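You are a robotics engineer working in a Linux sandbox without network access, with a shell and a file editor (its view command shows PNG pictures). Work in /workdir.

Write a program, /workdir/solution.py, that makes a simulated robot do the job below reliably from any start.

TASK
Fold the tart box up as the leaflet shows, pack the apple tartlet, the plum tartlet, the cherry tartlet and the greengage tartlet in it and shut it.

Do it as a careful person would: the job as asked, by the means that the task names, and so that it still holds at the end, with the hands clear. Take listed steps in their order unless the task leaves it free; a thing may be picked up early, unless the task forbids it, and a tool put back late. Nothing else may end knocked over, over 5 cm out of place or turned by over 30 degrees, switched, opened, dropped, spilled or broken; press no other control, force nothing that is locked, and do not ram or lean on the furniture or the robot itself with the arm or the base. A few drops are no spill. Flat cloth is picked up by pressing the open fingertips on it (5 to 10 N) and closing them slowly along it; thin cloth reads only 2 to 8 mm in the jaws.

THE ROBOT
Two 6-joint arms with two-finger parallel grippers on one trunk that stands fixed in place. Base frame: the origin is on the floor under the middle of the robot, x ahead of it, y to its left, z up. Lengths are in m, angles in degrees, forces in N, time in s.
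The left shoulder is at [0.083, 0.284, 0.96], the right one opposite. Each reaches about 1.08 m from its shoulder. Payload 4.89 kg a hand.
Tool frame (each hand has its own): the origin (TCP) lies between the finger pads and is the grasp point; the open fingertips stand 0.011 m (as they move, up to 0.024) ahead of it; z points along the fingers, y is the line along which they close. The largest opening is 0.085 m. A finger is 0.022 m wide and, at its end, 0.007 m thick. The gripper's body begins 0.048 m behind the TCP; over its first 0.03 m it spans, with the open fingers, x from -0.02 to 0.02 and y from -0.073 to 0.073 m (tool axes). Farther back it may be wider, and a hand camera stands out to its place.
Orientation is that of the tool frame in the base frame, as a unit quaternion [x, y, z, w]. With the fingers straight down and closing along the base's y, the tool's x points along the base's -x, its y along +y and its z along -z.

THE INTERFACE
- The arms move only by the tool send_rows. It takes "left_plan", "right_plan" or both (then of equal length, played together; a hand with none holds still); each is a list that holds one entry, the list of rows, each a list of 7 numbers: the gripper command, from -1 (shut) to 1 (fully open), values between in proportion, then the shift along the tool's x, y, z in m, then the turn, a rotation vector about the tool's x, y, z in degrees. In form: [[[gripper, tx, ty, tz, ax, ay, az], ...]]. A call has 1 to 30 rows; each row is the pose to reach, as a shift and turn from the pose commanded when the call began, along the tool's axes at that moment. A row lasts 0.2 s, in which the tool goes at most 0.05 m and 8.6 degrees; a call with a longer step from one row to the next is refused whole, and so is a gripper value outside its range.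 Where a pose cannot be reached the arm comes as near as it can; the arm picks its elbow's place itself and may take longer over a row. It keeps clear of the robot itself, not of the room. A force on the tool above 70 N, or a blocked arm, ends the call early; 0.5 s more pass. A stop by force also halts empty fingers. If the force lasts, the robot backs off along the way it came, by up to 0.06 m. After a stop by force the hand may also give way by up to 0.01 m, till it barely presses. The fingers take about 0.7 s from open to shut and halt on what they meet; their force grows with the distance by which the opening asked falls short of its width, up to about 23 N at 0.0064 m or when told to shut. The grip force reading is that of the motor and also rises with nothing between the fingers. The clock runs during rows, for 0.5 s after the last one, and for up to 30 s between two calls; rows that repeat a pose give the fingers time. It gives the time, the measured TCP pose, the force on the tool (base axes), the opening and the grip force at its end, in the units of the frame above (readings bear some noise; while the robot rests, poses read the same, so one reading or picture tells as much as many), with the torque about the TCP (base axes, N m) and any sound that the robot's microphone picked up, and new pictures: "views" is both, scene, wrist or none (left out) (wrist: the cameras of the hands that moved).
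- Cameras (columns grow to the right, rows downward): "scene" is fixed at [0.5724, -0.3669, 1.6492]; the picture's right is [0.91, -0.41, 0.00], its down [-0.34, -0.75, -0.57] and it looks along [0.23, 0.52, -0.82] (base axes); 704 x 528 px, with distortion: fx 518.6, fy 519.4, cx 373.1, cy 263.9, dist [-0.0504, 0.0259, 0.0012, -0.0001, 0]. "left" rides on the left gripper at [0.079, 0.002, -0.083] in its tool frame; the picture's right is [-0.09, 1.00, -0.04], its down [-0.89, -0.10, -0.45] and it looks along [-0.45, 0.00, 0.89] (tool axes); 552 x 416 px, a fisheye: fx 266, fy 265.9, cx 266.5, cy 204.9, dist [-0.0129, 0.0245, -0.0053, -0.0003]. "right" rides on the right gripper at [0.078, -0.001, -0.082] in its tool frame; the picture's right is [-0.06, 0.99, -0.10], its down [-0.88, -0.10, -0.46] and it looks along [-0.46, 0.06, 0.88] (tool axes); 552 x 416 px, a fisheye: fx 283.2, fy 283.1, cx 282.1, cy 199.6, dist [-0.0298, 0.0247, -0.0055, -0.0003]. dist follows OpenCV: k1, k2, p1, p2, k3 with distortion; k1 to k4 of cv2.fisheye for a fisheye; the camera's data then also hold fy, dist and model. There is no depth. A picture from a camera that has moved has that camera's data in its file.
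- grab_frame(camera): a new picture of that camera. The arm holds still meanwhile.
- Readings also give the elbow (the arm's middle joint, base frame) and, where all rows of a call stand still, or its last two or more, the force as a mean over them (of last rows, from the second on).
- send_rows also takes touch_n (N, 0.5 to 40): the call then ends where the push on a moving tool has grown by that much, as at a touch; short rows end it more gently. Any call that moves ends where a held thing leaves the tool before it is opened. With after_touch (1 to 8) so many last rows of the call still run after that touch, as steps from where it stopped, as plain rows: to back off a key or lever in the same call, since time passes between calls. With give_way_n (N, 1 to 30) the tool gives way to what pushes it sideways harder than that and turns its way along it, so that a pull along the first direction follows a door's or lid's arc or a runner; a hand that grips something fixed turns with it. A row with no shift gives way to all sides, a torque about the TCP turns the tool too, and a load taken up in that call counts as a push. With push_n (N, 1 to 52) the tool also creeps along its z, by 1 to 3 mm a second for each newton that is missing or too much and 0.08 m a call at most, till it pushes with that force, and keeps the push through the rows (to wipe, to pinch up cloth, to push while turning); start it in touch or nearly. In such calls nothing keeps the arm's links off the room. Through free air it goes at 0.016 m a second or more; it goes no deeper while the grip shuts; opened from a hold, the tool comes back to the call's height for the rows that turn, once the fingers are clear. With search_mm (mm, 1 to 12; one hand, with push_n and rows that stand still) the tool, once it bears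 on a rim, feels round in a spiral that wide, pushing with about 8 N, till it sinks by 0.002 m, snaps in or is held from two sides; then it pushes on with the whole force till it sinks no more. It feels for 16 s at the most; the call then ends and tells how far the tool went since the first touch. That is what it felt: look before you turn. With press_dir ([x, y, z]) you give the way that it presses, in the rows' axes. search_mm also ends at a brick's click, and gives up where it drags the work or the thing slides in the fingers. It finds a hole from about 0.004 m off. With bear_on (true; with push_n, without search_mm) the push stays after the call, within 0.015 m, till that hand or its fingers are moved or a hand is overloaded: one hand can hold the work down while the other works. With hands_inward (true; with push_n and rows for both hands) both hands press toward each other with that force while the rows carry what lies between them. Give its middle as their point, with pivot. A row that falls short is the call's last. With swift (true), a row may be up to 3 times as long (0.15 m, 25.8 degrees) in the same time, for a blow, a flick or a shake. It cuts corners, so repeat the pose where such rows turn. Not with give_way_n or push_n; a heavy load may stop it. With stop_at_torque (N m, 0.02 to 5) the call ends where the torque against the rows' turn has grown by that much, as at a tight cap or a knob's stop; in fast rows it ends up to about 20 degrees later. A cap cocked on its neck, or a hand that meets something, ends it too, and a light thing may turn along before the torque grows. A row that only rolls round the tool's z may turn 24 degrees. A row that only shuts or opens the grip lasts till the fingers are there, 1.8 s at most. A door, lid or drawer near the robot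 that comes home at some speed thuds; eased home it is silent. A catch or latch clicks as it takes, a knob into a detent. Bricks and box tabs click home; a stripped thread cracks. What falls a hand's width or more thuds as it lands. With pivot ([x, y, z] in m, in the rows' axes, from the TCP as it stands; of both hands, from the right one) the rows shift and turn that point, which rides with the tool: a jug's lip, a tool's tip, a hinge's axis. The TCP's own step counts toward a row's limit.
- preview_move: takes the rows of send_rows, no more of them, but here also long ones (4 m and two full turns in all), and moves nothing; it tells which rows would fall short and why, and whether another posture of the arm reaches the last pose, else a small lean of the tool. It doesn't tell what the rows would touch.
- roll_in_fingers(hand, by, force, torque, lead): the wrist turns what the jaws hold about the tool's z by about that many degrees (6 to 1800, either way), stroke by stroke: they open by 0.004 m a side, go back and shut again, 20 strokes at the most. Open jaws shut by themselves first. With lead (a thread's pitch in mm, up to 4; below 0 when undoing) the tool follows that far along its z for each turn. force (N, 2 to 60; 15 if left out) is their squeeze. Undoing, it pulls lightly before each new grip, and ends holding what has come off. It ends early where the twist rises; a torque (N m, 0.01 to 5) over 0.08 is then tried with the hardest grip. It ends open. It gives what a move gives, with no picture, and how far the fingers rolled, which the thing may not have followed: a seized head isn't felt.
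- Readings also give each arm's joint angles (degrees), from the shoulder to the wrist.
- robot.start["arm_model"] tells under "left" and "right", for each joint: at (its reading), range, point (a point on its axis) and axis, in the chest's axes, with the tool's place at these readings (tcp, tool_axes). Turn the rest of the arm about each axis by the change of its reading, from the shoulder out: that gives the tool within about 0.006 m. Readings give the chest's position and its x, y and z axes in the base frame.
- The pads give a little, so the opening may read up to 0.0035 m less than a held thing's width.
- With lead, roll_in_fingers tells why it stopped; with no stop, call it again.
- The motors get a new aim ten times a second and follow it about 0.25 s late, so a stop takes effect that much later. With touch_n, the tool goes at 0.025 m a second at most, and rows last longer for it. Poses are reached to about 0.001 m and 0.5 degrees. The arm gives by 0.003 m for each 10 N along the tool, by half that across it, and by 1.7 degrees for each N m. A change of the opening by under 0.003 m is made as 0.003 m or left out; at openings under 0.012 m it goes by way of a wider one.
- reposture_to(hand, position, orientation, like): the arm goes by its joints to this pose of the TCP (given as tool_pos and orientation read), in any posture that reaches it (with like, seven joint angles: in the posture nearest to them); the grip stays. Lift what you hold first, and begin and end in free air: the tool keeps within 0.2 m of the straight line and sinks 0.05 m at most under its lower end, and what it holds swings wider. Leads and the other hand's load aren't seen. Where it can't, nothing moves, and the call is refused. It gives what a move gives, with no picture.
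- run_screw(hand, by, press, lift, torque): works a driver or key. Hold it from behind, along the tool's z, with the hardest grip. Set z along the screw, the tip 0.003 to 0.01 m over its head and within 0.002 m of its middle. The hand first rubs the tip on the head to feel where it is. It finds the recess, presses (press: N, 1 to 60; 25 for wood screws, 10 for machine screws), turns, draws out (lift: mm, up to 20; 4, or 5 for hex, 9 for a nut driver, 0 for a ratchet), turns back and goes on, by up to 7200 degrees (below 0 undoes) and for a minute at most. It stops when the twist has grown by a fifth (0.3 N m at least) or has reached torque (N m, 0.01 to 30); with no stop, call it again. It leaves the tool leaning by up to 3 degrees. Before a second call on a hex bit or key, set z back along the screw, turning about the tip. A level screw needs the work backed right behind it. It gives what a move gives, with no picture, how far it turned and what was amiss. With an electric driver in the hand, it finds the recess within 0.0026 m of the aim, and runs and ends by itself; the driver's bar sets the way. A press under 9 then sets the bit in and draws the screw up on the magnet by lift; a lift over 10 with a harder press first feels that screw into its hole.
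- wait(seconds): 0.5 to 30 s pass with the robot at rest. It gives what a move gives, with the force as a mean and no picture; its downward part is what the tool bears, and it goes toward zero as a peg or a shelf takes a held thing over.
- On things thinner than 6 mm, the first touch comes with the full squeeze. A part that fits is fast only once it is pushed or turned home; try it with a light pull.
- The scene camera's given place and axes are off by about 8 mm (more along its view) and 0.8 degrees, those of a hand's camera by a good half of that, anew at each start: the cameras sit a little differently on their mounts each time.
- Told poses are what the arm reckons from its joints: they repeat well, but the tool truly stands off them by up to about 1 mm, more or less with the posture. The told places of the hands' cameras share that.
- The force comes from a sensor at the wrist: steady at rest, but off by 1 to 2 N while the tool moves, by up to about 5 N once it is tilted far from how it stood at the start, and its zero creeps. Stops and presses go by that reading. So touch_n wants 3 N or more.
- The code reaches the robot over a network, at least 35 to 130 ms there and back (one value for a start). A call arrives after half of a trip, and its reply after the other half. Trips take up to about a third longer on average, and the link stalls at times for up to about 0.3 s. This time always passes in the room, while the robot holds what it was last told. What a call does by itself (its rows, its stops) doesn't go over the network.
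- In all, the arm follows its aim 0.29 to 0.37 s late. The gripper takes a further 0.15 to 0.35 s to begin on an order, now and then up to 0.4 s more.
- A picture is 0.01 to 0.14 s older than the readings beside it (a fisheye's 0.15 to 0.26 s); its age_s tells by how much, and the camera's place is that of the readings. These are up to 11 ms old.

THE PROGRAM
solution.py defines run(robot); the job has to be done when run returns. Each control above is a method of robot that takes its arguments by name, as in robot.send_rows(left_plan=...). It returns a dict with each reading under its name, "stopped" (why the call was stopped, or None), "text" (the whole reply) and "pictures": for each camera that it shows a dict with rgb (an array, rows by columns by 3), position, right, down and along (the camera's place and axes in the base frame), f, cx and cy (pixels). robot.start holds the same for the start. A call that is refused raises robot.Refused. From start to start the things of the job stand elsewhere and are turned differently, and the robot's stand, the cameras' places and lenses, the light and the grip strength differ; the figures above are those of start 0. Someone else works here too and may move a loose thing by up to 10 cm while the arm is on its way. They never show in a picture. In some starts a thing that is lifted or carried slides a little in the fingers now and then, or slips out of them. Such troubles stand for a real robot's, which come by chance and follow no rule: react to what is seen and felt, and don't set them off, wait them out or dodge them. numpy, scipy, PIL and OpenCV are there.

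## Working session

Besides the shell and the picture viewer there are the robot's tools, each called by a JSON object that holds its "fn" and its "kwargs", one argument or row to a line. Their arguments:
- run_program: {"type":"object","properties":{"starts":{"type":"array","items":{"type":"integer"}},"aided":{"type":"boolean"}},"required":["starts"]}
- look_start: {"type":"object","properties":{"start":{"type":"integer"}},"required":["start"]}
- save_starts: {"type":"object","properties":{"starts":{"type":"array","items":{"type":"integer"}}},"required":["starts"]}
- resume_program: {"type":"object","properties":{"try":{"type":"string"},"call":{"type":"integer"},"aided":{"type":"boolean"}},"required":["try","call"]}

Start 0 reads:
t: 0.0
left_tool_pos: [0.6721, 0.3863, 1.0271]
left_orientation: [-0.001, 1.0, 0.0, 0.0]
left_wrist_force: [0.0, 0.0, 0.0]
left_ft_torque: [0.0, 0.0, 0.0]
left_opening: 0.0852
left_gripper_force: 0.0
left_joint angles: [-9.5, 16.3, 0.0, 88.3, 104.6, 90.0, -9.4]
left_elbow: [0.178, 0.4329, 1.3681]
right_tool_pos: [0.6006, -0.2435, 1.0429]
right_orientation: [0.0, 1.0, 0.0, 0.0]
right_wrist_force: [0.0, 0.0, 0.0]
right_ft_torque: [0.0, 0.0, 0.0]
right_opening: 0.0852
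right_gripper_force: 0.1
right_joint angles: [4.5, 9.8, 0.0, 94.1, 103.9, 90.0, 4.4]
right_elbow: [0.1311, -0.407, 1.379]
chest position: [0.0, -0.0001, 0.9601]
chest axes: [[1.0, 0.0001, 0.0], [-0.0001, 1.0, 0.0], [0.0, 0.0, 1.0]]
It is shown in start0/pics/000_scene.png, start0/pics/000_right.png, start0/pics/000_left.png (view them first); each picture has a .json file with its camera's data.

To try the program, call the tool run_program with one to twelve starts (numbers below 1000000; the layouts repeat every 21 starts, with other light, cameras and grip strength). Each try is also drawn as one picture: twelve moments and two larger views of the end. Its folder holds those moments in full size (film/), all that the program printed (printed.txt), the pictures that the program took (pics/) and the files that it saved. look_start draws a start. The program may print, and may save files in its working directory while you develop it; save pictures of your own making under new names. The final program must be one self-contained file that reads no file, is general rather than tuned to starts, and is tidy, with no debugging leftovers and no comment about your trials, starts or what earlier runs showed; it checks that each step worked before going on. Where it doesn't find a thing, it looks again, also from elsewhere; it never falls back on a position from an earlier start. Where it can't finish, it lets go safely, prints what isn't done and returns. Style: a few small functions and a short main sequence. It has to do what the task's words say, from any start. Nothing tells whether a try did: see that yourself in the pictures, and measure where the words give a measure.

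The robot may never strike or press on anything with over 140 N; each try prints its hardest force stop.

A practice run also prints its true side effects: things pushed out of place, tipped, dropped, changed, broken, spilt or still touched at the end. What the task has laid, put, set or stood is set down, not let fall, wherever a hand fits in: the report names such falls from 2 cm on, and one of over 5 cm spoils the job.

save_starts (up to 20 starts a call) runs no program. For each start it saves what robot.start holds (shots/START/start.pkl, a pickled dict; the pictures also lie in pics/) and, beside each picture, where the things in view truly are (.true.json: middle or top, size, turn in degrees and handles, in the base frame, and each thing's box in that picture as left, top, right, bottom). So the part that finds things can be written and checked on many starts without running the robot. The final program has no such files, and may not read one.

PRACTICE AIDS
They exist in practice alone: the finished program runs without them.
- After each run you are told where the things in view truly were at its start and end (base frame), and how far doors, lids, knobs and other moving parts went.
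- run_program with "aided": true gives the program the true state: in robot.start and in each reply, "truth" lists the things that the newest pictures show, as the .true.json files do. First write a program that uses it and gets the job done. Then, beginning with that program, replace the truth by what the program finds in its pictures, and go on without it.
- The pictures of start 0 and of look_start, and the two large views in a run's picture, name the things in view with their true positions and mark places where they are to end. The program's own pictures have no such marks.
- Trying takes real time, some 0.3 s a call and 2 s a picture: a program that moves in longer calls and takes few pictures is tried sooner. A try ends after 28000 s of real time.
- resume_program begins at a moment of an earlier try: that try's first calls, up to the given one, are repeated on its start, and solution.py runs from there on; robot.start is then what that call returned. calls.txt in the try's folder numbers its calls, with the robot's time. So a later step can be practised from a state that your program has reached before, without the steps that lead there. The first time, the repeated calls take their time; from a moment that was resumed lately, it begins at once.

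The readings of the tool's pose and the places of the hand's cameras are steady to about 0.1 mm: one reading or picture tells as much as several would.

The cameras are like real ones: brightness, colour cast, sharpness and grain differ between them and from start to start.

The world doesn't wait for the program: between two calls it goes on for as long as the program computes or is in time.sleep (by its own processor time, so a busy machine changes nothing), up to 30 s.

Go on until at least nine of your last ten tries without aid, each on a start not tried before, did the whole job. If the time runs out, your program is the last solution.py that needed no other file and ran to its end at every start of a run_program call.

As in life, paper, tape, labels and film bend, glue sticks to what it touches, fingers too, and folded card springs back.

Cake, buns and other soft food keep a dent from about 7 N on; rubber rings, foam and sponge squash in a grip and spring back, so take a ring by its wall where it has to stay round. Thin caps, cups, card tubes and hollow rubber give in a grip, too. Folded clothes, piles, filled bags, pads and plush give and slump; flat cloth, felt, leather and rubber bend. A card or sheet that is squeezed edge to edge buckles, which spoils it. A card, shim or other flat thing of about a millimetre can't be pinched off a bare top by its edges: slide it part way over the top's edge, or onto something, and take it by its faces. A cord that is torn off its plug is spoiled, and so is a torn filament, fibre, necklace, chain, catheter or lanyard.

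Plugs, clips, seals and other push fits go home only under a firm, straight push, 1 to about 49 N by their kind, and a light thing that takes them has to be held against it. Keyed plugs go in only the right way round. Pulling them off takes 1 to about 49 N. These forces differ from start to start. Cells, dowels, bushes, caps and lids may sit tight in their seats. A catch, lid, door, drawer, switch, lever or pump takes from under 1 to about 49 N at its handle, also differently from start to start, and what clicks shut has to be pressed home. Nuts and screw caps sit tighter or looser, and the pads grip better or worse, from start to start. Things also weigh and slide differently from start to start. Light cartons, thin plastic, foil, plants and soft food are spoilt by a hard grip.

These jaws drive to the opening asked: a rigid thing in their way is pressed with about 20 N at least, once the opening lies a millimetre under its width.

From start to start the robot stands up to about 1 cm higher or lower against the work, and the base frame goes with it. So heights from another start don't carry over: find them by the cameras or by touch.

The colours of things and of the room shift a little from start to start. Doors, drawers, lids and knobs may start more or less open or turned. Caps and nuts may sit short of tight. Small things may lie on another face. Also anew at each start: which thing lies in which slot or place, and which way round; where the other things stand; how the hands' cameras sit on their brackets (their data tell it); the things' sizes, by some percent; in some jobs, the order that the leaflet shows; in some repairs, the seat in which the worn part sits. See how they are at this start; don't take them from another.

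```bash
cd /workdir; ls -laR . | head -50; cat start0/pics/*.json; nproc; free -g
```

```text
.:
total 16
drwxr-xr-x  4 agent agent 4096 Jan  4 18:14 .
drwxr-xr-x 22 root  root  4096 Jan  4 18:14 ..
drwxr-xr-x  2 agent agent 4096 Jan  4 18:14 pics
drwxr-xr-x  3 agent agent 4096 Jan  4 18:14 start0

./pics:
total 8
drwxr-xr-x 2 agent agent 4096 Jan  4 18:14 .
drwxr-xr-x 4 agent agent 4096 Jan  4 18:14 ..

./start0:
total 12
drwxr-xr-x 3 agent agent 4096 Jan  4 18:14 .
drwxr-xr-x 4 agent agent 4096 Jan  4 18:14 ..
drwxr-xr-x 2 agent agent 4096 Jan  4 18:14 pics

./start0/pics:
total 1264
drwxr-xr-x 2 agent agent   4096 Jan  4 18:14 .
drwxr-xr-x 3 agent agent   4096 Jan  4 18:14 ..
-rw-r--r-- 1 agent agent    276 Jan  1  1970 000_left.json
-rw-r--r-- 1 agent agent 360365 Jan  1  1970 000_left.png
-rw-r--r-- 1 agent agent    276 Jan  1  1970 000_right.json
-rw-r--r-- 1 agent agent 321095 Jan  1  1970 000_right.png
-rw-r--r-- 1 agent agent    274 Jan  1  1970 000_scene.json
-rw-r--r-- 1 agent agent 588078 Jan  1  1970 000_scene.png
{"position": [0.5941, 0.3873, 1.1107], "right": [0.0877, 0.9953, 0.042], "down": [0.8894, -0.0972, 0.4468], "along": [0.4488, -0.0018, -0.8936], "f": 266.0, "cx": 266.5, "cy": 204.9, "fy": 265.9, "dist": [-0.0129, 0.0245, -0.0053, -0.0003], "model": "fisheye", "age_s": 0.211}{"position": [0.5228, -0.2455, 1.1245], "right": [0.0588, 0.9936, 0.0969], "down": [0.8849, -0.0968, 0.4556], "along": [0.4621, 0.059, -0.8849], "f": 283.2, "cx": 282.1, "cy": 199.6, "fy": 283.1, "dist": [-0.0298, 0.0247, -0.0055, -0.0003], "model": "fisheye", "age_s": 0.189}{"position": [0.5724, -0.3669, 1.6492], "right": [0.9126, -0.4089, 0.0], "down": [-0.336, -0.7499, -0.5698], "along": [0.233, 0.52, -0.8218], "f": 518.6, "cx": 373.1, "cy": 263.9, "fy": 519.4, "dist": [-0.0504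, 0.0259, 0.0012, -0.0001, 0], "model": "radial", "age_s": 0.014}2
               total        used        free      shared  buff/cache   available
Mem:               3           0           3           0           0           3
Swap:              0           0           0
```

View /workdir/start0/pics/000_scene.png

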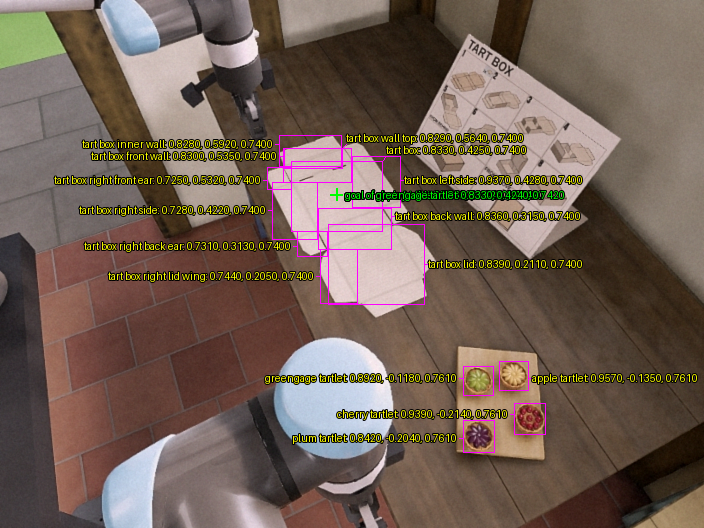

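View /workdir/start0/pics/000_right.png

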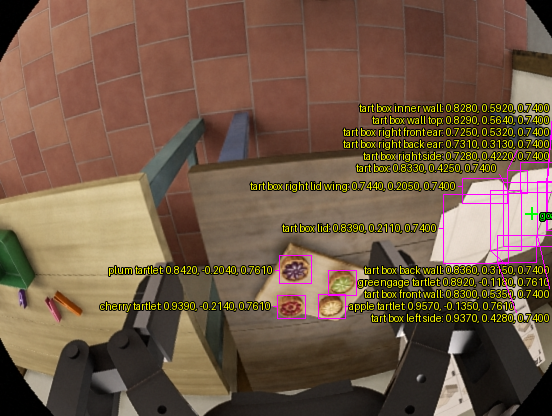

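View /workdir/start0/pics/000_left.png

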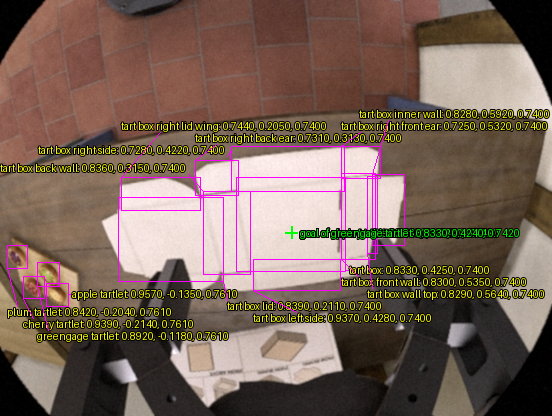

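{"fn": "save_starts", "kwargs": {
  "starts": [0,1,2,3,4,5,6,7,8,9,10,11,12,13,14,15,16,17,18,19]
}}

```text
shots/0: start.pkl, pics/000_scene.true.json, pics/000_right.true.json, pics/000_left.true.json
shots/1: start.pkl, pics/000_scene.true.json, pics/000_right.true.json, pics/000_left.true.json
shots/2: start.pkl, pics/000_scene.true.json, pics/000_right.true.json, pics/000_left.true.json
shots/3: start.pkl, pics/000_scene.true.json, pics/000_right.true.json, pics/000_left.true.json
shots/4: start.pkl, pics/000_scene.true.json, pics/000_right.true.json, pics/000_left.true.json
shots/5: start.pkl, pics/000_scene.true.json, pics/000_right.true.json, pics/000_left.true.json
shots/6: start.pkl, pics/000_scene.true.json, pics/000_right.true.json, pics/000_left.true.json
shots/7: start.pkl, pics/000_scene.true.json, pics/000_right.true.json, pics/000_left.true.json
shots/8: start.pkl, pics/000_scene.true.json, pics/000_right.true.json, pics/000_left.true.json
shots/9: start.pkl, pics/000_scene.true.json, pics/000_right.true.json, pics/000_left.true.json
shots/10: start.pkl, pics/000_scene.true.json, pics/000_right.true.json, pics/000_left.true.json
shots/11: start.pkl, pics/000_scene.true.json, pics/000_right.true.json, pics/000_left.true.json
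shots/12: start.pkl, pics/000_scene.true.json, pics/000_right.true.json, pics/000_left.true.json
shots/13: start.pkl, pics/000_scene.true.json, pics/000_right.true.json, pics/000_left.true.json
shots/14: start.pkl, pics/000_scene.true.json, pics/000_right.true.json, pics/000_left.true.json
shots/15: start.pkl, pics/000_scene.true.json, pics/000_right.true.json, pics/000_left.true.json
shots/16: start.pkl, pics/000_scene.true.json, pics/000_right.true.json, pics/000_left.true.json
shots/17: start.pkl, pics/000_scene.true.json, pics/000_right.true.json, pics/000_left.true.json
shots/18: start.pkl, pics/000_scene.true.json, pics/000_right.true.json, pics/000_left.true.json
shots/19: start.pkl, pics/000_scene.true.json, pics/000_right.true.json, pics/000_left.true.json
```

```bash
cd /workdir; ls -R shots/0; cat shots/0/pics/000_scene.true.json; echo; python3 -c "
import pickle
d=pickle.load(open('shots/0/start.pkl','rb'))
for k,v in d.items():
    if k=='pictures':
        for c,p in v.items(): print(c,{a:(b if a!='rgb' else b.shape) for a,b in p.items()})
    else: print(k,':',v)
"; python3 -c "import cv2,scipy,numpy,sys;print(cv2.__version__,scipy.__version__,numpy.__version__,sys.version)"; pip list 2>/dev/null
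```

```text
shots/0:
pics
start.pkl

shots/0/pics:
000_left.json
000_left.png
000_left.true.json
000_right.json
000_right.png
000_right.true.json
000_scene.json
000_scene.png
000_scene.true.json
{"time_s": 0.0, "things": [{"name": "tart box", "centre": [0.833, 0.425, 0.74], "size": [0.158, 0.168, 0.003], "yaw": -178.0, "tilt": 0, "foot_top_z": [0.739, 0.742], "box": [291, 161, 382, 231]}, {"name": "apple tartlet", "centre": [0.957, -0.135, 0.761], "size": [0.052, 0.052, 0.02], "yaw": -59.0, "tilt": 0, "foot_top_z": [0.751, 0.772], "box": [499, 361, 528, 390]}, {"name": "tart box inside", "top": [0.833, 0.424, 0.742], "size": [0.131, 0.131], "yaw": -178.0}, {"name": "plum tartlet", "centre": [0.842, -0.204, 0.761], "size": [0.052, 0.052, 0.02], "yaw": -137.0, "tilt": 0, "foot_top_z": [0.751, 0.772], "box": [463, 420, 494, 452]}, {"name": "cherry tartlet", "centre": [0.939, -0.214, 0.761], "size": [0.052, 0.052, 0.02], "yaw": 58.0, "tilt": 0, "foot_top_z": [0.751, 0.772], "box": [514, 403, 545, 434]}, {"name": "greengage tartlet", "centre": [0.892, -0.118, 0.761], "size": [0.052, 0.052, 0.02], "yaw": -175.0, "tilt": 0, "foot_top_z": [0.751, 0.772], "box": [463, 366, 493, 395]}, {"name": "tart box right side", "centre": [0.728, 0.422, 0.74], "moves": "turns", "axis": [-0.03, 1.0, 0.0], "pivot": [0.754, 0.423, 0.74], "now": -0.0, "shut_open": [90.0, 0.0], "box": [272, 182, 317, 239]}, {"name": "tart box right back ear", "centre": [0.731, 0.313, 0.74], "handles": [[0.736, 0.291, 0.74]], "moves": "turns", "axis": [-1.0, -0.03, 0.0], "pivot": [0.73, 0.342, 0.74], "now": 0.0, "shut_open": [90.0, 0.0], "box": [297, 231, 327, 256]}, {"name": "tart box right front ear", "centre": [0.725, 0.532, 0.74], "handles": [[0.729, 0.555, 0.74]], "moves": "turns", "axis": [1.0, 0.03, 0.0], "pivot":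 [0.725, 0.503, 0.74], "now": -0.0, "shut_open": [90.0, 0.0], "box": [267, 167, 291, 189]}, {"name": "tart box back wall", "centre": [0.836, 0.315, 0.74], "moves": "turns", "axis": [-1.0, -0.03, 0.0], "pivot": [0.835, 0.341, 0.74], "now": -0.0, "shut_open": [90.0, 0.0], "box": [318, 208, 391, 249]}, {"name": "tart box right lid wing", "centre": [0.744, 0.205, 0.74], "handles": [[0.729, 0.193, 0.74]], "moves": "turns", "axis": [-0.03, 1.0, 0.0], "pivot": [0.764, 0.209, 0.74], "now": 0.0, "shut_open": [90.0, 0.0], "box": [320, 249, 357, 303]}, {"name": "tart box front wall", "centre": [0.83, 0.535, 0.74], "moves": "turns", "axis": [1.0, 0.03, 0.0], "pivot": [0.83, 0.509, 0.74], "now": -0.0, "shut_open": [90.0, 0.0], "box": [283, 148, 351, 182]}, {"name": "tart box wall top", "centre": [0.829, 0.564, 0.74], "moves": "turns", "axis": [1.0, 0.03, 0.0], "pivot": [0.829, 0.56, 0.74], "now": -0.0, "shut_open": [90.0, 0.0], "box": [284, 148, 342, 168]}, {"name": "tart box lid", "centre": [0.839, 0.211, 0.74], "moves": "turns", "axis": [-1.0, -0.03, 0.0], "pivot": [0.836, 0.29, 0.74], "now": 0.0, "shut_open": [90.0, 0.0], "box": [328, 224, 424, 304]}, {"name": "tart box inner wall", "centre": [0.828, 0.592, 0.74], "handles": [[0.828, 0.609, 0.74]], "moves": "turns", "axis": [1.0, 0.03, 0.0], "pivot": [0.829, 0.567, 0.74], "now": 0.0, "shut_open": [90.0, 0.0], "box": [279, 135, 341, 166]}, {"name": "tart box left side", "centre": [0.937, 0.428, 0.74], "moves": "turns", "axis": [0.03, -1.0, 0.0], "pivot": [0.912, 0.427, 0.74], "now": -0.0, "shut_open": [90.0, 0.0], "box": [352, 156, 400, 207]}]}
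stopped : None
text : t: 0.0
left_tool_pos: [0.6721, 0.3863, 1.0271]
left_orientation: [-0.001, 1.0, 0.0, 0.0]
left_wrist_force: [0.0, 0.0, 0.0]
left_ft_torque: [0.0, 0.0, 0.0]
left_opening: 0.0852
left_gripper_force: 0.0
left_joint angles: [-9.5, 16.3, 0.0, 88.3, 104.6, 90.0, -9.4]
left_elbow: [0.178, 0.4329, 1.3681]
right_tool_pos: [0.6006, -0.2435, 1.0429]
right_orientation: [0.0, 1.0, 0.0, 0.0]
right_wrist_force: [0.0, 0.0, 0.0]
right_ft_torque: [0.0, 0.0, 0.0]
right_opening: 0.0852
right_gripper_force: 0.1
right_joint angles: [4.5, 9.8, 0.0, 94.1, 103.9, 90.0, 4.4]
right_elbow: [0.1311, -0.407, 1.379]
chest position: [0.0, -0.0001, 0.9601]
chest axes: [[1.0, 0.0001, 0.0], [-0.0001, 1.0, 0.0], [0.0, 0.0, 1.0]]
t : 0.0
left_tool_pos : [0.6721, 0.3863, 1.0271]
left_orientation : [-0.001, 1.0, 0.0, 0.0]
left_wrist_force : [0.0, 0.0, 0.0]
left_ft_torque : [0.0, 0.0, 0.0]
left_opening : 0.0852
left_gripper_force : 0.0
left_joint angles : [-9.5, 16.3, 0.0, 88.3, 104.6, 90.0, -9.4]
left_elbow : [0.178, 0.4329, 1.3681]
right_tool_pos : [0.6006, -0.2435, 1.0429]
right_orientation : [0.0, 1.0, 0.0, 0.0]
right_wrist_force : [0.0, 0.0, 0.0]
right_ft_torque : [0.0, 0.0, 0.0]
right_opening : 0.0852
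right_gripper_force : 0.1
right_joint angles : [4.5, 9.8, 0.0, 94.1, 103.9, 90.0, 4.4]
right_elbow : [0.1311, -0.407, 1.379]
chest position : [0.0, -0.0001, 0.9601]
chest axes : [[1.0, 0.0001, 0.0], [-0.0001, 1.0, 0.0], [0.0, 0.0, 1.0]]
scene {'position': array([ 0.5724, -0.3669,  1.6492]), 'right': array([ 0.9126, -0.4089,  0.    ]), 'down': array([-0.336 , -0.7499, -0.5698]), 'along': array([ 0.233 ,  0.52  , -0.8218]), 'f': 518.6, 'cx': 373.1, 'cy': 263.9, 'fy': 519.4, 'dist': array([-0.0504,  0.0259,  0.0012, -0.0001,  0.    ]), 'model': 'radial', 'age_s': 0.014, 'rgb': (528, 704, 3)}
right {'position': array([ 0.5228, -0.2455,  1.1245]), 'right': array([0.0588, 0.9936, 0.0969]), 'down': array([ 0.8849, -0.0968,  0.4556]), 'along': array([ 0.4621,  0.059 , -0.8849]), 'f': 283.2, 'cx': 282.1, 'cy': 199.6, 'fy': 283.1, 'dist': array([-0.0298,  0.0247, -0.0055, -0.0003]), 'model': 'fisheye', 'age_s': 0.189, 'rgb': (416, 552, 3)}
left {'position': array([0.5941, 0.3873, 1.1107]), 'right': array([0.0877, 0.9953, 0.042 ]), 'down': array([ 0.8894, -0.0972,  0.4468]), 'along': array([ 0.4488, -0.0018, -0.8936]), 'f': 266.0, 'cx': 266.5, 'cy': 204.9, 'fy': 265.9, 'dist': array([-0.0129,  0.0245, -0.0053, -0.0003]), 'model': 'fisheye', 'age_s': 0.211, 'rgb': (416, 552, 3)}
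arm_model : {'left': {'at': [-9.46, 16.25, 0.0, 88.33, 104.57, 89.98, -9.36], 'range': [[-170.0, 170.0], [-95.0, 112.0], [0.0, 0.0], [2.0, 164.0], [-66.0, 273.0], [-170.0, 170.0], [-175.0, 175.0]], 'point': [[0.06, 0.42, 0.0], [0.0827, 0.2839, 0.0], [0.0827, 0.2839, 0.0], [0.1785, 0.4327, 0.408], [0.5527, 0.495, 0.3093], [0.5736, 0.3698, 0.3093], [0.6722, 0.3862, 0.2092]], 'axis': [[0.0, 0.0, -1.0], [-0.1644, 0.9864, 0.0], [0.0, 0.0, 0.0], [-0.1644, 0.9864, 0.0], [0.1644, -0.9864, 0.0], [0.9864, 0.1644, -0.0004], [0.0003, 0.0004, 1.0]], 'slides': [False, False, False, False, False, False, False], 'tcp': [0.6721, 0.3861, 0.0672], 'tool_axes': [[-1.0, -0.0017, 0.0003], [-0.0017, 1.0, -0.0004], [-0.0003, -0.0004, -1.0]]}, 'right': {'at': [4.46, 9.75, 0.0, 94.11, 103.86, 90.0, 4.44], 'range': [[-170.0, 170.0], [-95.0, 112.0], [0.0, 0.0], [2.0, 164.0], [-66.0, 273.0], [-170.0, 170.0], [-175.0, 175.0]], 'point': [[0.06, -0.42, 0.0], [0.0493, -0.2824, 0.0], [0.0493, -0.2824, 0.0], [0.1312, -0.4074, 0.4189], [0.5107, -0.3778, 0.3249], [0.5008, -0.2512, 0.3249], [0.6005, -0.2434, 0.2249]], 'axis': [[0.0, 0.0, 1.0], [-0.0778, 0.997, 0.0], [0.0, 0.0, 0.0], [-0.0778, 0.997, 0.0], [0.0778, -0.997, 0.0], [-0.997, -0.0778, 0.0001], [-0.0001, -0.0001, -1.0]], 'slides': [False, False, False, False, False, False, False], 'tcp': [0.6005, -0.2434, 0.0829], 'tool_axes': [[-1.0, -0.0005, 0.0001], [-0.0005, 1.0, -0.0001], [-0.0001, -0.0001, -1.0]]}}
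4.12.0 1.16.1 2.3.5 3.13.15 (main, Aug  5 2026, 12:25:43) [GCC 15.3.0]
```

{"fn": "save_starts", "kwargs": {
  "starts": [20,21,22,23,24,25,26,27,28,29,30,31,32,33,34,35,36,37,38,39]
}}

```text
shots/20: start.pkl, pics/000_scene.true.json, pics/000_right.true.json, pics/000_left.true.json
shots/21: start.pkl, pics/000_scene.true.json, pics/000_right.true.json, pics/000_left.true.json
shots/22: start.pkl, pics/000_scene.true.json, pics/000_right.true.json, pics/000_left.true.json
shots/23: start.pkl, pics/000_scene.true.json, pics/000_right.true.json, pics/000_left.true.json
shots/24: start.pkl, pics/000_scene.true.json, pics/000_right.true.json, pics/000_left.true.json
shots/25: start.pkl, pics/000_scene.true.json, pics/000_right.true.json, pics/000_left.true.json
shots/26: start.pkl, pics/000_scene.true.json, pics/000_right.true.json, pics/000_left.true.json
shots/27: start.pkl, pics/000_scene.true.json, pics/000_right.true.json, pics/000_left.true.json
shots/28: start.pkl, pics/000_scene.true.json, pics/000_right.true.json, pics/000_left.true.json
shots/29: start.pkl, pics/000_scene.true.json, pics/000_right.true.json, pics/000_left.true.json
shots/30: start.pkl, pics/000_scene.true.json, pics/000_right.true.json, pics/000_left.true.json
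shots/31: start.pkl, pics/000_scene.true.json, pics/000_right.true.json, pics/000_left.true.json
shots/32: start.pkl, pics/000_scene.true.json, pics/000_right.true.json, pics/000_left.true.json
shots/33: start.pkl, pics/000_scene.true.json, pics/000_right.true.json, pics/000_left.true.json
shots/34: start.pkl, pics/000_scene.true.json, pics/000_right.true.json, pics/000_left.true.json
shots/35: start.pkl, pics/000_scene.true.json, pics/000_right.true.json, pics/000_left.true.json
shots/36: start.pkl, pics/000_scene.true.json, pics/000_right.true.json, pics/000_left.true.json
shots/37: start.pkl, pics/000_scene.true.json, pics/000_right.true.json, pics/000_left.true.json
shots/38: start.pkl, pics/000_scene.true.json, pics/000_right.true.json, pics/000_left.true.json
shots/39: start.pkl, pics/000_scene.true.json, pics/000_right.true.json, pics/000_left.true.json
```

```bash
cd /workdir; python3 -c "
import pickle,json,numpy as np,cv2
ims=[]
for s in range(21):
    d=pickle.load(open(f'shots/{s}/start.pkl','rb'))
    im=d['pictures']['scene']['rgb'][:,:,::-1].copy()
    cv2.putText(im,str(s),(10,40),0,1.2,(0,255,255),2)
    ims.append(im)
for k in range(0,21,6):
    g=ims[k:k+6]
    while len(g)<6:g.append(np.zeros_like(ims[0]))
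    g=[cv2.resize(x,(704,528)) for x in g]
    cv2.imwrite(f'pics/m{k}.png',np.vstack([np.hstack(g[:3]),np.hstack(g[3:])]))
for s in range(40):
    d=pickle.load(open(f'shots/{s}/start.pkl','rb'))
    T={}
    for c in ['scene','left','right']:
        for t in json.load(open(f'shots/{s}/pics/000_{c}.true.json'))['things']: T[t['name']]=t
    b=T.get('tart box')
    print(s,b['centre'],b['size'],b['yaw'],[ (T[n+' tartlet']['centre'][:2]) for n in ['apple','plum','cherry','greengage'] if n+' tartlet' in T],T['apple tartlet']['size'], d['left_tool_pos'],d['right_tool_pos'],d['pictures']['scene']['position'], d['pictures']['scene']['rgb'].shape)
print(set(T))
"
```

```text
0 [0.833, 0.425, 0.74] [0.158, 0.168, 0.003] -178.0 [[0.957, -0.135], [0.842, -0.204], [0.939, -0.214], [0.892, -0.118]] [0.052, 0.052, 0.02] [0.6721, 0.3863, 1.0271] [0.6006, -0.2435, 1.0429] [ 0.5724 -0.3669  1.6492] (528, 704, 3)
1 [0.801, 0.137, 0.748] [0.158, 0.168, 0.003] -11.0 [[0.872, -0.253], [0.765, -0.242], [0.813, -0.329], [0.814, -0.16]] [0.051, 0.051, 0.02] [0.5403, 0.1494, 1.061] [0.5653, -0.4144, 0.9791] [ 0.6167 -0.7927  1.3788] (528, 704, 3)
2 [0.796, 0.131, 0.747] [0.158, 0.168, 0.003] 15.0 [[0.872, -0.261], [0.818, -0.388], [0.898, -0.338], [0.785, -0.304]] [0.058, 0.058, 0.022] [0.5922, 0.1097, 1.0603] [0.6116, -0.4002, 1.08] [0.6703 0.7659 1.4618] (528, 704, 3)
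3 [0.806, -0.045, 0.743] [0.158, 0.168, 0.003] 47.0 [[0.753, -0.342], [0.718, -0.234], [0.643, -0.266], [0.664, -0.351]] [0.052, 0.052, 0.022] [0.5602, 0.0127, 1.0352] [0.5041, -0.4004, 0.9895] [0.666  0.5266 1.6654] (528, 704, 3)
4 [0.811, 0.059, 0.734] [0.158, 0.168, 0.003] -12.0 [[0.901, -0.302], [0.857, -0.192], [0.774, -0.299], [0.766, -0.233]] [0.05, 0.05, 0.02] [0.5759, 0.1955, 0.9964] [0.5565, -0.2679, 1.023] [ 0.6827 -0.6854  1.3967] (528, 704, 3)
5 [0.812, 0.378, 0.737] [0.158, 0.168, 0.003] 23.0 [[0.953, 0.02], [1.022, 0.0], [0.903, -0.041], [0.955, -0.125]] [0.051, 0.051, 0.022] [0.5654, 0.283, 1.0039] [0.6014, -0.1462, 1.0414] [0.4361 0.7977 1.58  ] (528, 704, 3)
6 [0.814, 0.111, 0.737] [0.158, 0.168, 0.003] 0.0 [[0.748, -0.185], [0.852, -0.193], [0.84, -0.28], [0.753, -0.28]] [0.053, 0.053, 0.021] [0.5478, 0.1203, 0.9795] [0.6321, -0.2949, 1.022] [0.4927 0.5362 1.6379] (528, 704, 3)
7 [0.757, 0.136, 0.75] [0.158, 0.168, 0.003] 30.0 [[0.98, -0.234], [0.997, -0.337], [0.879, -0.252], [0.879, -0.333]] [0.057, 0.057, 0.022] [0.548, 0.1203, 1.0514] [0.5058, -0.3349, 1.0344] [ 0.6509 -0.5406  1.6403] (528, 704, 3)
8 [0.815, 0.09, 0.734] [0.158, 0.168, 0.003] 34.0 [[0.9, -0.331], [0.881, -0.164], [0.956, -0.212], [0.835, -0.28]] [0.051, 0.051, 0.021] [0.5309, 0.1801, 1.0419] [0.6984, -0.353, 1.0329] [0.3979 0.6896 1.3678] (528, 704, 3)
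9 [0.763, 0.236, 0.732] [0.158, 0.168, 0.003] -26.0 [[0.897, -0.068], [0.822, -0.16], [0.864, -0.228], [0.938, -0.139]] [0.056, 0.056, 0.021] [0.5553, 0.307, 1.0669] [0.6394, -0.2492, 1.0425] [0.5868 0.7876 1.5303] (528, 704, 3)
10 [0.746, 0.252, 0.741] [0.158, 0.168, 0.003] 16.0 [[0.808, -0.144], [0.889, -0.107], [0.763, -0.068], [0.831, -0.019]] [0.056, 0.056, 0.019] [0.5859, 0.366, 1.0735] [0.5362, -0.1618, 1.0536] [0.6199 0.8063 1.5816] (528, 704, 3)
11 [0.791, 0.231, 0.734] [0.158, 0.168, 0.003] 173.0 [[0.946, -0.165], [1.063, -0.243], [1.013, -0.141], [1.0, -0.286]] [0.051, 0.051, 0.02] [0.6422, 0.2844, 0.9945] [0.6012, -0.2816, 1.0173] [0.5169 0.5797 1.5321] (528, 704, 3)
12 [0.726, 0.116, 0.741] [0.158, 0.168, 0.003] -9.0 [[1.059, -0.215], [1.018, -0.125], [0.977, -0.26], [0.927, -0.164]] [0.055, 0.055, 0.021] [0.5384, 0.1558, 0.9941] [0.5416, -0.2502, 1.0296] [0.2852 0.9169 1.6665] (528, 704, 3)
13 [0.809, 0.498, 0.74] [0.158, 0.168, 0.003] -176.0 [[0.815, -0.041], [0.925, -0.091], [0.875, 0.004], [0.963, -0.029]] [0.05, 0.05, 0.022] [0.6305, 0.3861, 1.0704] [0.5495, -0.1107, 1.0677] [0.5533 1.0267 1.3871] (528, 704, 3)
14 [0.768, 0.201, 0.734] [0.158, 0.168, 0.003] -34.0 [[0.653, -0.445], [0.707, -0.376], [0.777, -0.382], [0.772, -0.489]] [0.055, 0.055, 0.02] [0.6272, 0.16, 1.0722] [0.6125, -0.3883, 1.0364] [ 0.0927 -1.0285  2.1925] (528, 704, 3)
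15 [0.755, 0.265, 0.749] [0.158, 0.168, 0.003] -18.0 [[0.757, -0.187], [0.839, -0.228], [0.809, -0.107], [0.888, -0.121]] [0.051, 0.051, 0.021] [0.7274, 0.2821, 0.9864] [0.5532, -0.2672, 0.9871] [ 0.6709 -0.4194  1.6624] (528, 704, 3)
16 [0.772, 0.359, 0.739] [0.158, 0.168, 0.003] 46.0 [[0.942, -0.089], [1.015, -0.03], [0.952, 0.048], [0.892, -0.023]] [0.053, 0.053, 0.019] [0.6075, 0.4469, 0.972] [0.4137, -0.5608, 1.1132] [ 0.33   -0.5412  1.8407] (528, 704, 3)
17 [0.697, 0.223, 0.737] [0.158, 0.168, 0.003] -8.0 [[0.815, -0.226], [0.898, -0.132], [0.825, -0.062], [0.745, -0.176]] [0.051, 0.051, 0.022] [0.6633, 0.2472, 1.054] [0.5822, -0.2989, 1.0441] [ 0.3329 -0.2415  1.6648] (528, 704, 3)
18 [0.752, 0.286, 0.748] [0.158, 0.168, 0.003] 42.0 [[0.822, 0.003], [0.804, -0.1], [0.872, -0.044], [0.735, -0.055]] [0.05, 0.05, 0.021] [0.6641, 0.4469, 1.0635] [0.5406, -0.1486, 1.0659] [ 0.6626 -0.5443  1.4155] (528, 704, 3)
19 [0.741, 0.286, 0.739] [0.158, 0.168, 0.003] 17.0 [[0.809, -0.113], [0.887, -0.179], [0.759, -0.193], [0.845, -0.242]] [0.051, 0.051, 0.02] [0.535, 0.1664, 1.0496] [0.5535, -0.2822, 1.0057] [ 0.7975 -0.6687  1.3946] (528, 704, 3)
20 [0.731, 0.065, 0.738] [0.158, 0.168, 0.003] -4.0 [[0.937, -0.122], [0.986, -0.196], [0.833, -0.217], [0.887, -0.286]] [0.057, 0.057, 0.02] [0.542, 0.1427, 1.0246] [0.6941, -0.3721, 1.0274] [0.6911 0.6247 1.5705] (528, 704, 3)
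21 [0.833, 0.425, 0.74] [0.158, 0.168, 0.003] -178.0 [[0.957, -0.135], [0.842, -0.204], [0.939, -0.214], [0.892, -0.118]] [0.052, 0.052, 0.02] [0.7267, 0.3491, 0.9866] [0.6142, -0.1865, 1.0296] [ 0.6229 -0.5628  1.4726] (528, 704, 3)
22 [0.801, 0.138, 0.748] [0.158, 0.168, 0.003] -11.0 [[0.872, -0.252], [0.765, -0.242], [0.813, -0.329], [0.815, -0.16]] [0.051, 0.051, 0.02] [0.5899, 0.1589, 1.0022] [0.567, -0.348, 0.9801] [ 0.3715 -0.7852  1.8189] (528, 704, 3)
23 [0.796, 0.131, 0.747] [0.158, 0.168, 0.003] 15.0 [[0.872, -0.261], [0.818, -0.388], [0.898, -0.338], [0.785, -0.304]] [0.058, 0.058, 0.022] [0.5352, 0.167, 1.0358] [0.573, -0.3068, 1.064] [0.6011 0.7513 1.4639] (528, 704, 3)
24 [0.806, -0.045, 0.743] [0.158, 0.168, 0.003] 47.0 [[0.753, -0.342], [0.718, -0.234], [0.643, -0.266], [0.664, -0.351]] [0.052, 0.052, 0.022] [0.6466, 0.0143, 0.9864] [0.5911, -0.4768, 0.9774] [0.7144 0.7089 1.48  ] (528, 704, 3)
25 [0.811, 0.059, 0.734] [0.158, 0.168, 0.003] -12.0 [[0.901, -0.302], [0.857, -0.192], [0.774, -0.299], [0.766, -0.233]] [0.05, 0.05, 0.02] [0.5578, 0.2021, 1.0333] [0.4943, -0.2639, 1.0696] [ 0.6331 -0.6279  1.4697] (528, 704, 3)
26 [0.812, 0.378, 0.737] [0.158, 0.168, 0.003] 23.0 [[0.953, 0.02], [1.022, 0.0], [0.903, -0.041], [0.955, -0.125]] [0.051, 0.051, 0.022] [0.5983, 0.3338, 1.0285] [0.5504, -0.1088, 1.0259] [ 0.6429 -0.2848  1.6269] (528, 704, 3)
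27 [0.814, 0.111, 0.737] [0.158, 0.168, 0.003] 0.0 [[0.748, -0.185], [0.852, -0.193], [0.84, -0.28], [0.753, -0.28]] [0.053, 0.053, 0.021] [0.5312, 0.1788, 1.0171] [0.5026, -0.3432, 1.0604] [ 0.4349 -0.4147  1.6561] (528, 704, 3)
28 [0.757, 0.135, 0.75] [0.158, 0.168, 0.003] 30.0 [[0.98, -0.234], [0.997, -0.338], [0.879, -0.252], [0.879, -0.333]] [0.057, 0.057, 0.022] [0.689, 0.1934, 0.9843] [0.4973, -0.2589, 1.0676] [0.5423 0.786  1.4217] (528, 704, 3)
29 [0.815, 0.09, 0.734] [0.158, 0.168, 0.003] 34.0 [[0.9, -0.331], [0.881, -0.164], [0.956, -0.212], [0.835, -0.28]] [0.051, 0.051, 0.021] [0.5987, 0.0977, 1.0133] [0.612, -0.4028, 1.0181] [0.6425 0.5833 1.5992] (528, 704, 3)
30 [0.763, 0.236, 0.732] [0.158, 0.168, 0.003] -26.0 [[0.897, -0.068], [0.822, -0.16], [0.864, -0.228], [0.938, -0.139]] [0.056, 0.056, 0.021] [0.6076, 0.2248, 1.0452] [0.6568, -0.3358, 0.9863] [0.4415 0.794  1.456 ] (528, 704, 3)
31 [0.746, 0.252, 0.741] [0.158, 0.168, 0.003] 16.0 [[0.808, -0.144], [0.889, -0.107], [0.763, -0.068], [0.831, -0.019]] [0.056, 0.056, 0.019] [0.6298, 0.3474, 1.0304] [0.5354, -0.1662, 1.0121] [0.6657 0.7539 1.6276] (528, 704, 3)
32 [0.791, 0.231, 0.734] [0.158, 0.168, 0.003] 173.0 [[0.946, -0.164], [1.063, -0.243], [1.013, -0.141], [1.0, -0.286]] [0.051, 0.051, 0.02] [0.602, 0.1473, 1.0051] [0.6912, -0.3034, 1.0234] [0.5213 0.6124 1.5056] (528, 704, 3)
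33 [0.726, 0.116, 0.741] [0.158, 0.168, 0.003] -9.0 [[1.059, -0.214], [1.018, -0.125], [0.977, -0.26], [0.927, -0.164]] [0.055, 0.055, 0.021] [0.6199, 0.2152, 1.0449] [0.6389, -0.4025, 1.0515] [ 0.413  -0.4186  1.6521] (528, 704, 3)
34 [0.809, 0.498, 0.74] [0.158, 0.168, 0.003] -176.0 [[0.815, -0.041], [0.925, -0.091], [0.875, 0.004], [0.963, -0.029]] [0.05, 0.05, 0.022] [0.5473, 0.2936, 1.0296] [0.5433, -0.1377, 1.0804] [ 0.5476 -0.2532  1.6575] (528, 704, 3)
35 [0.768, 0.201, 0.734] [0.158, 0.168, 0.003] -34.0 [[0.653, -0.445], [0.707, -0.376], [0.777, -0.382], [0.772, -0.489]] [0.055, 0.055, 0.02] [0.5523, 0.0957, 1.0607] [0.5243, -0.3349, 0.9962] [0.2283 0.656  1.4734] (528, 704, 3)
36 [0.755, 0.265, 0.749] [0.158, 0.168, 0.003] -18.0 [[0.757, -0.187], [0.839, -0.228], [0.809, -0.107], [0.888, -0.121]] [0.051, 0.051, 0.021] [0.5013, 0.2505, 1.0695] [0.5332, -0.1723, 1.0313] [0.4318 0.701  1.624 ] (528, 704, 3)
37 [0.772, 0.359, 0.739] [0.158, 0.168, 0.003] 46.0 [[0.942, -0.089], [1.015, -0.03], [0.952, 0.048], [0.892, -0.023]] [0.053, 0.053, 0.019] [0.6332, 0.3966, 1.0304] [0.5434, -0.1389, 1.055] [0.7505 1.0293 1.4643] (528, 704, 3)
38 [0.697, 0.223, 0.737] [0.158, 0.168, 0.003] -8.0 [[0.815, -0.226], [0.898, -0.132], [0.825, -0.062], [0.745, -0.176]] [0.051, 0.051, 0.022] [0.5347, 0.1692, 1.0077] [0.6403, -0.3144, 1.0524] [0.5456 0.8292 1.5014] (528, 704, 3)
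39 [0.752, 0.286, 0.748] [0.158, 0.168, 0.003] 42.0 [[0.822, 0.003], [0.804, -0.1], [0.872, -0.044], [0.735, -0.055]] [0.05, 0.05, 0.021] [0.5644, 0.3194, 1.0587] [0.6368, -0.119, 1.0221] [ 0.7561 -0.4039  1.5894] (528, 704, 3)
{'pastry board', 'tart box left lid wing', 'tart box right lid wing', 'tart box lid', 'greengage tartlet', 'tart box inside', 'cherry tartlet', 'tart box', 'tart box left front ear', 'tart box left back ear', 'apple tartlet', 'tart box lid flap', 'plum tartlet', 'tart box back wall', 'tart box left side', 'tart box right back ear'}
```

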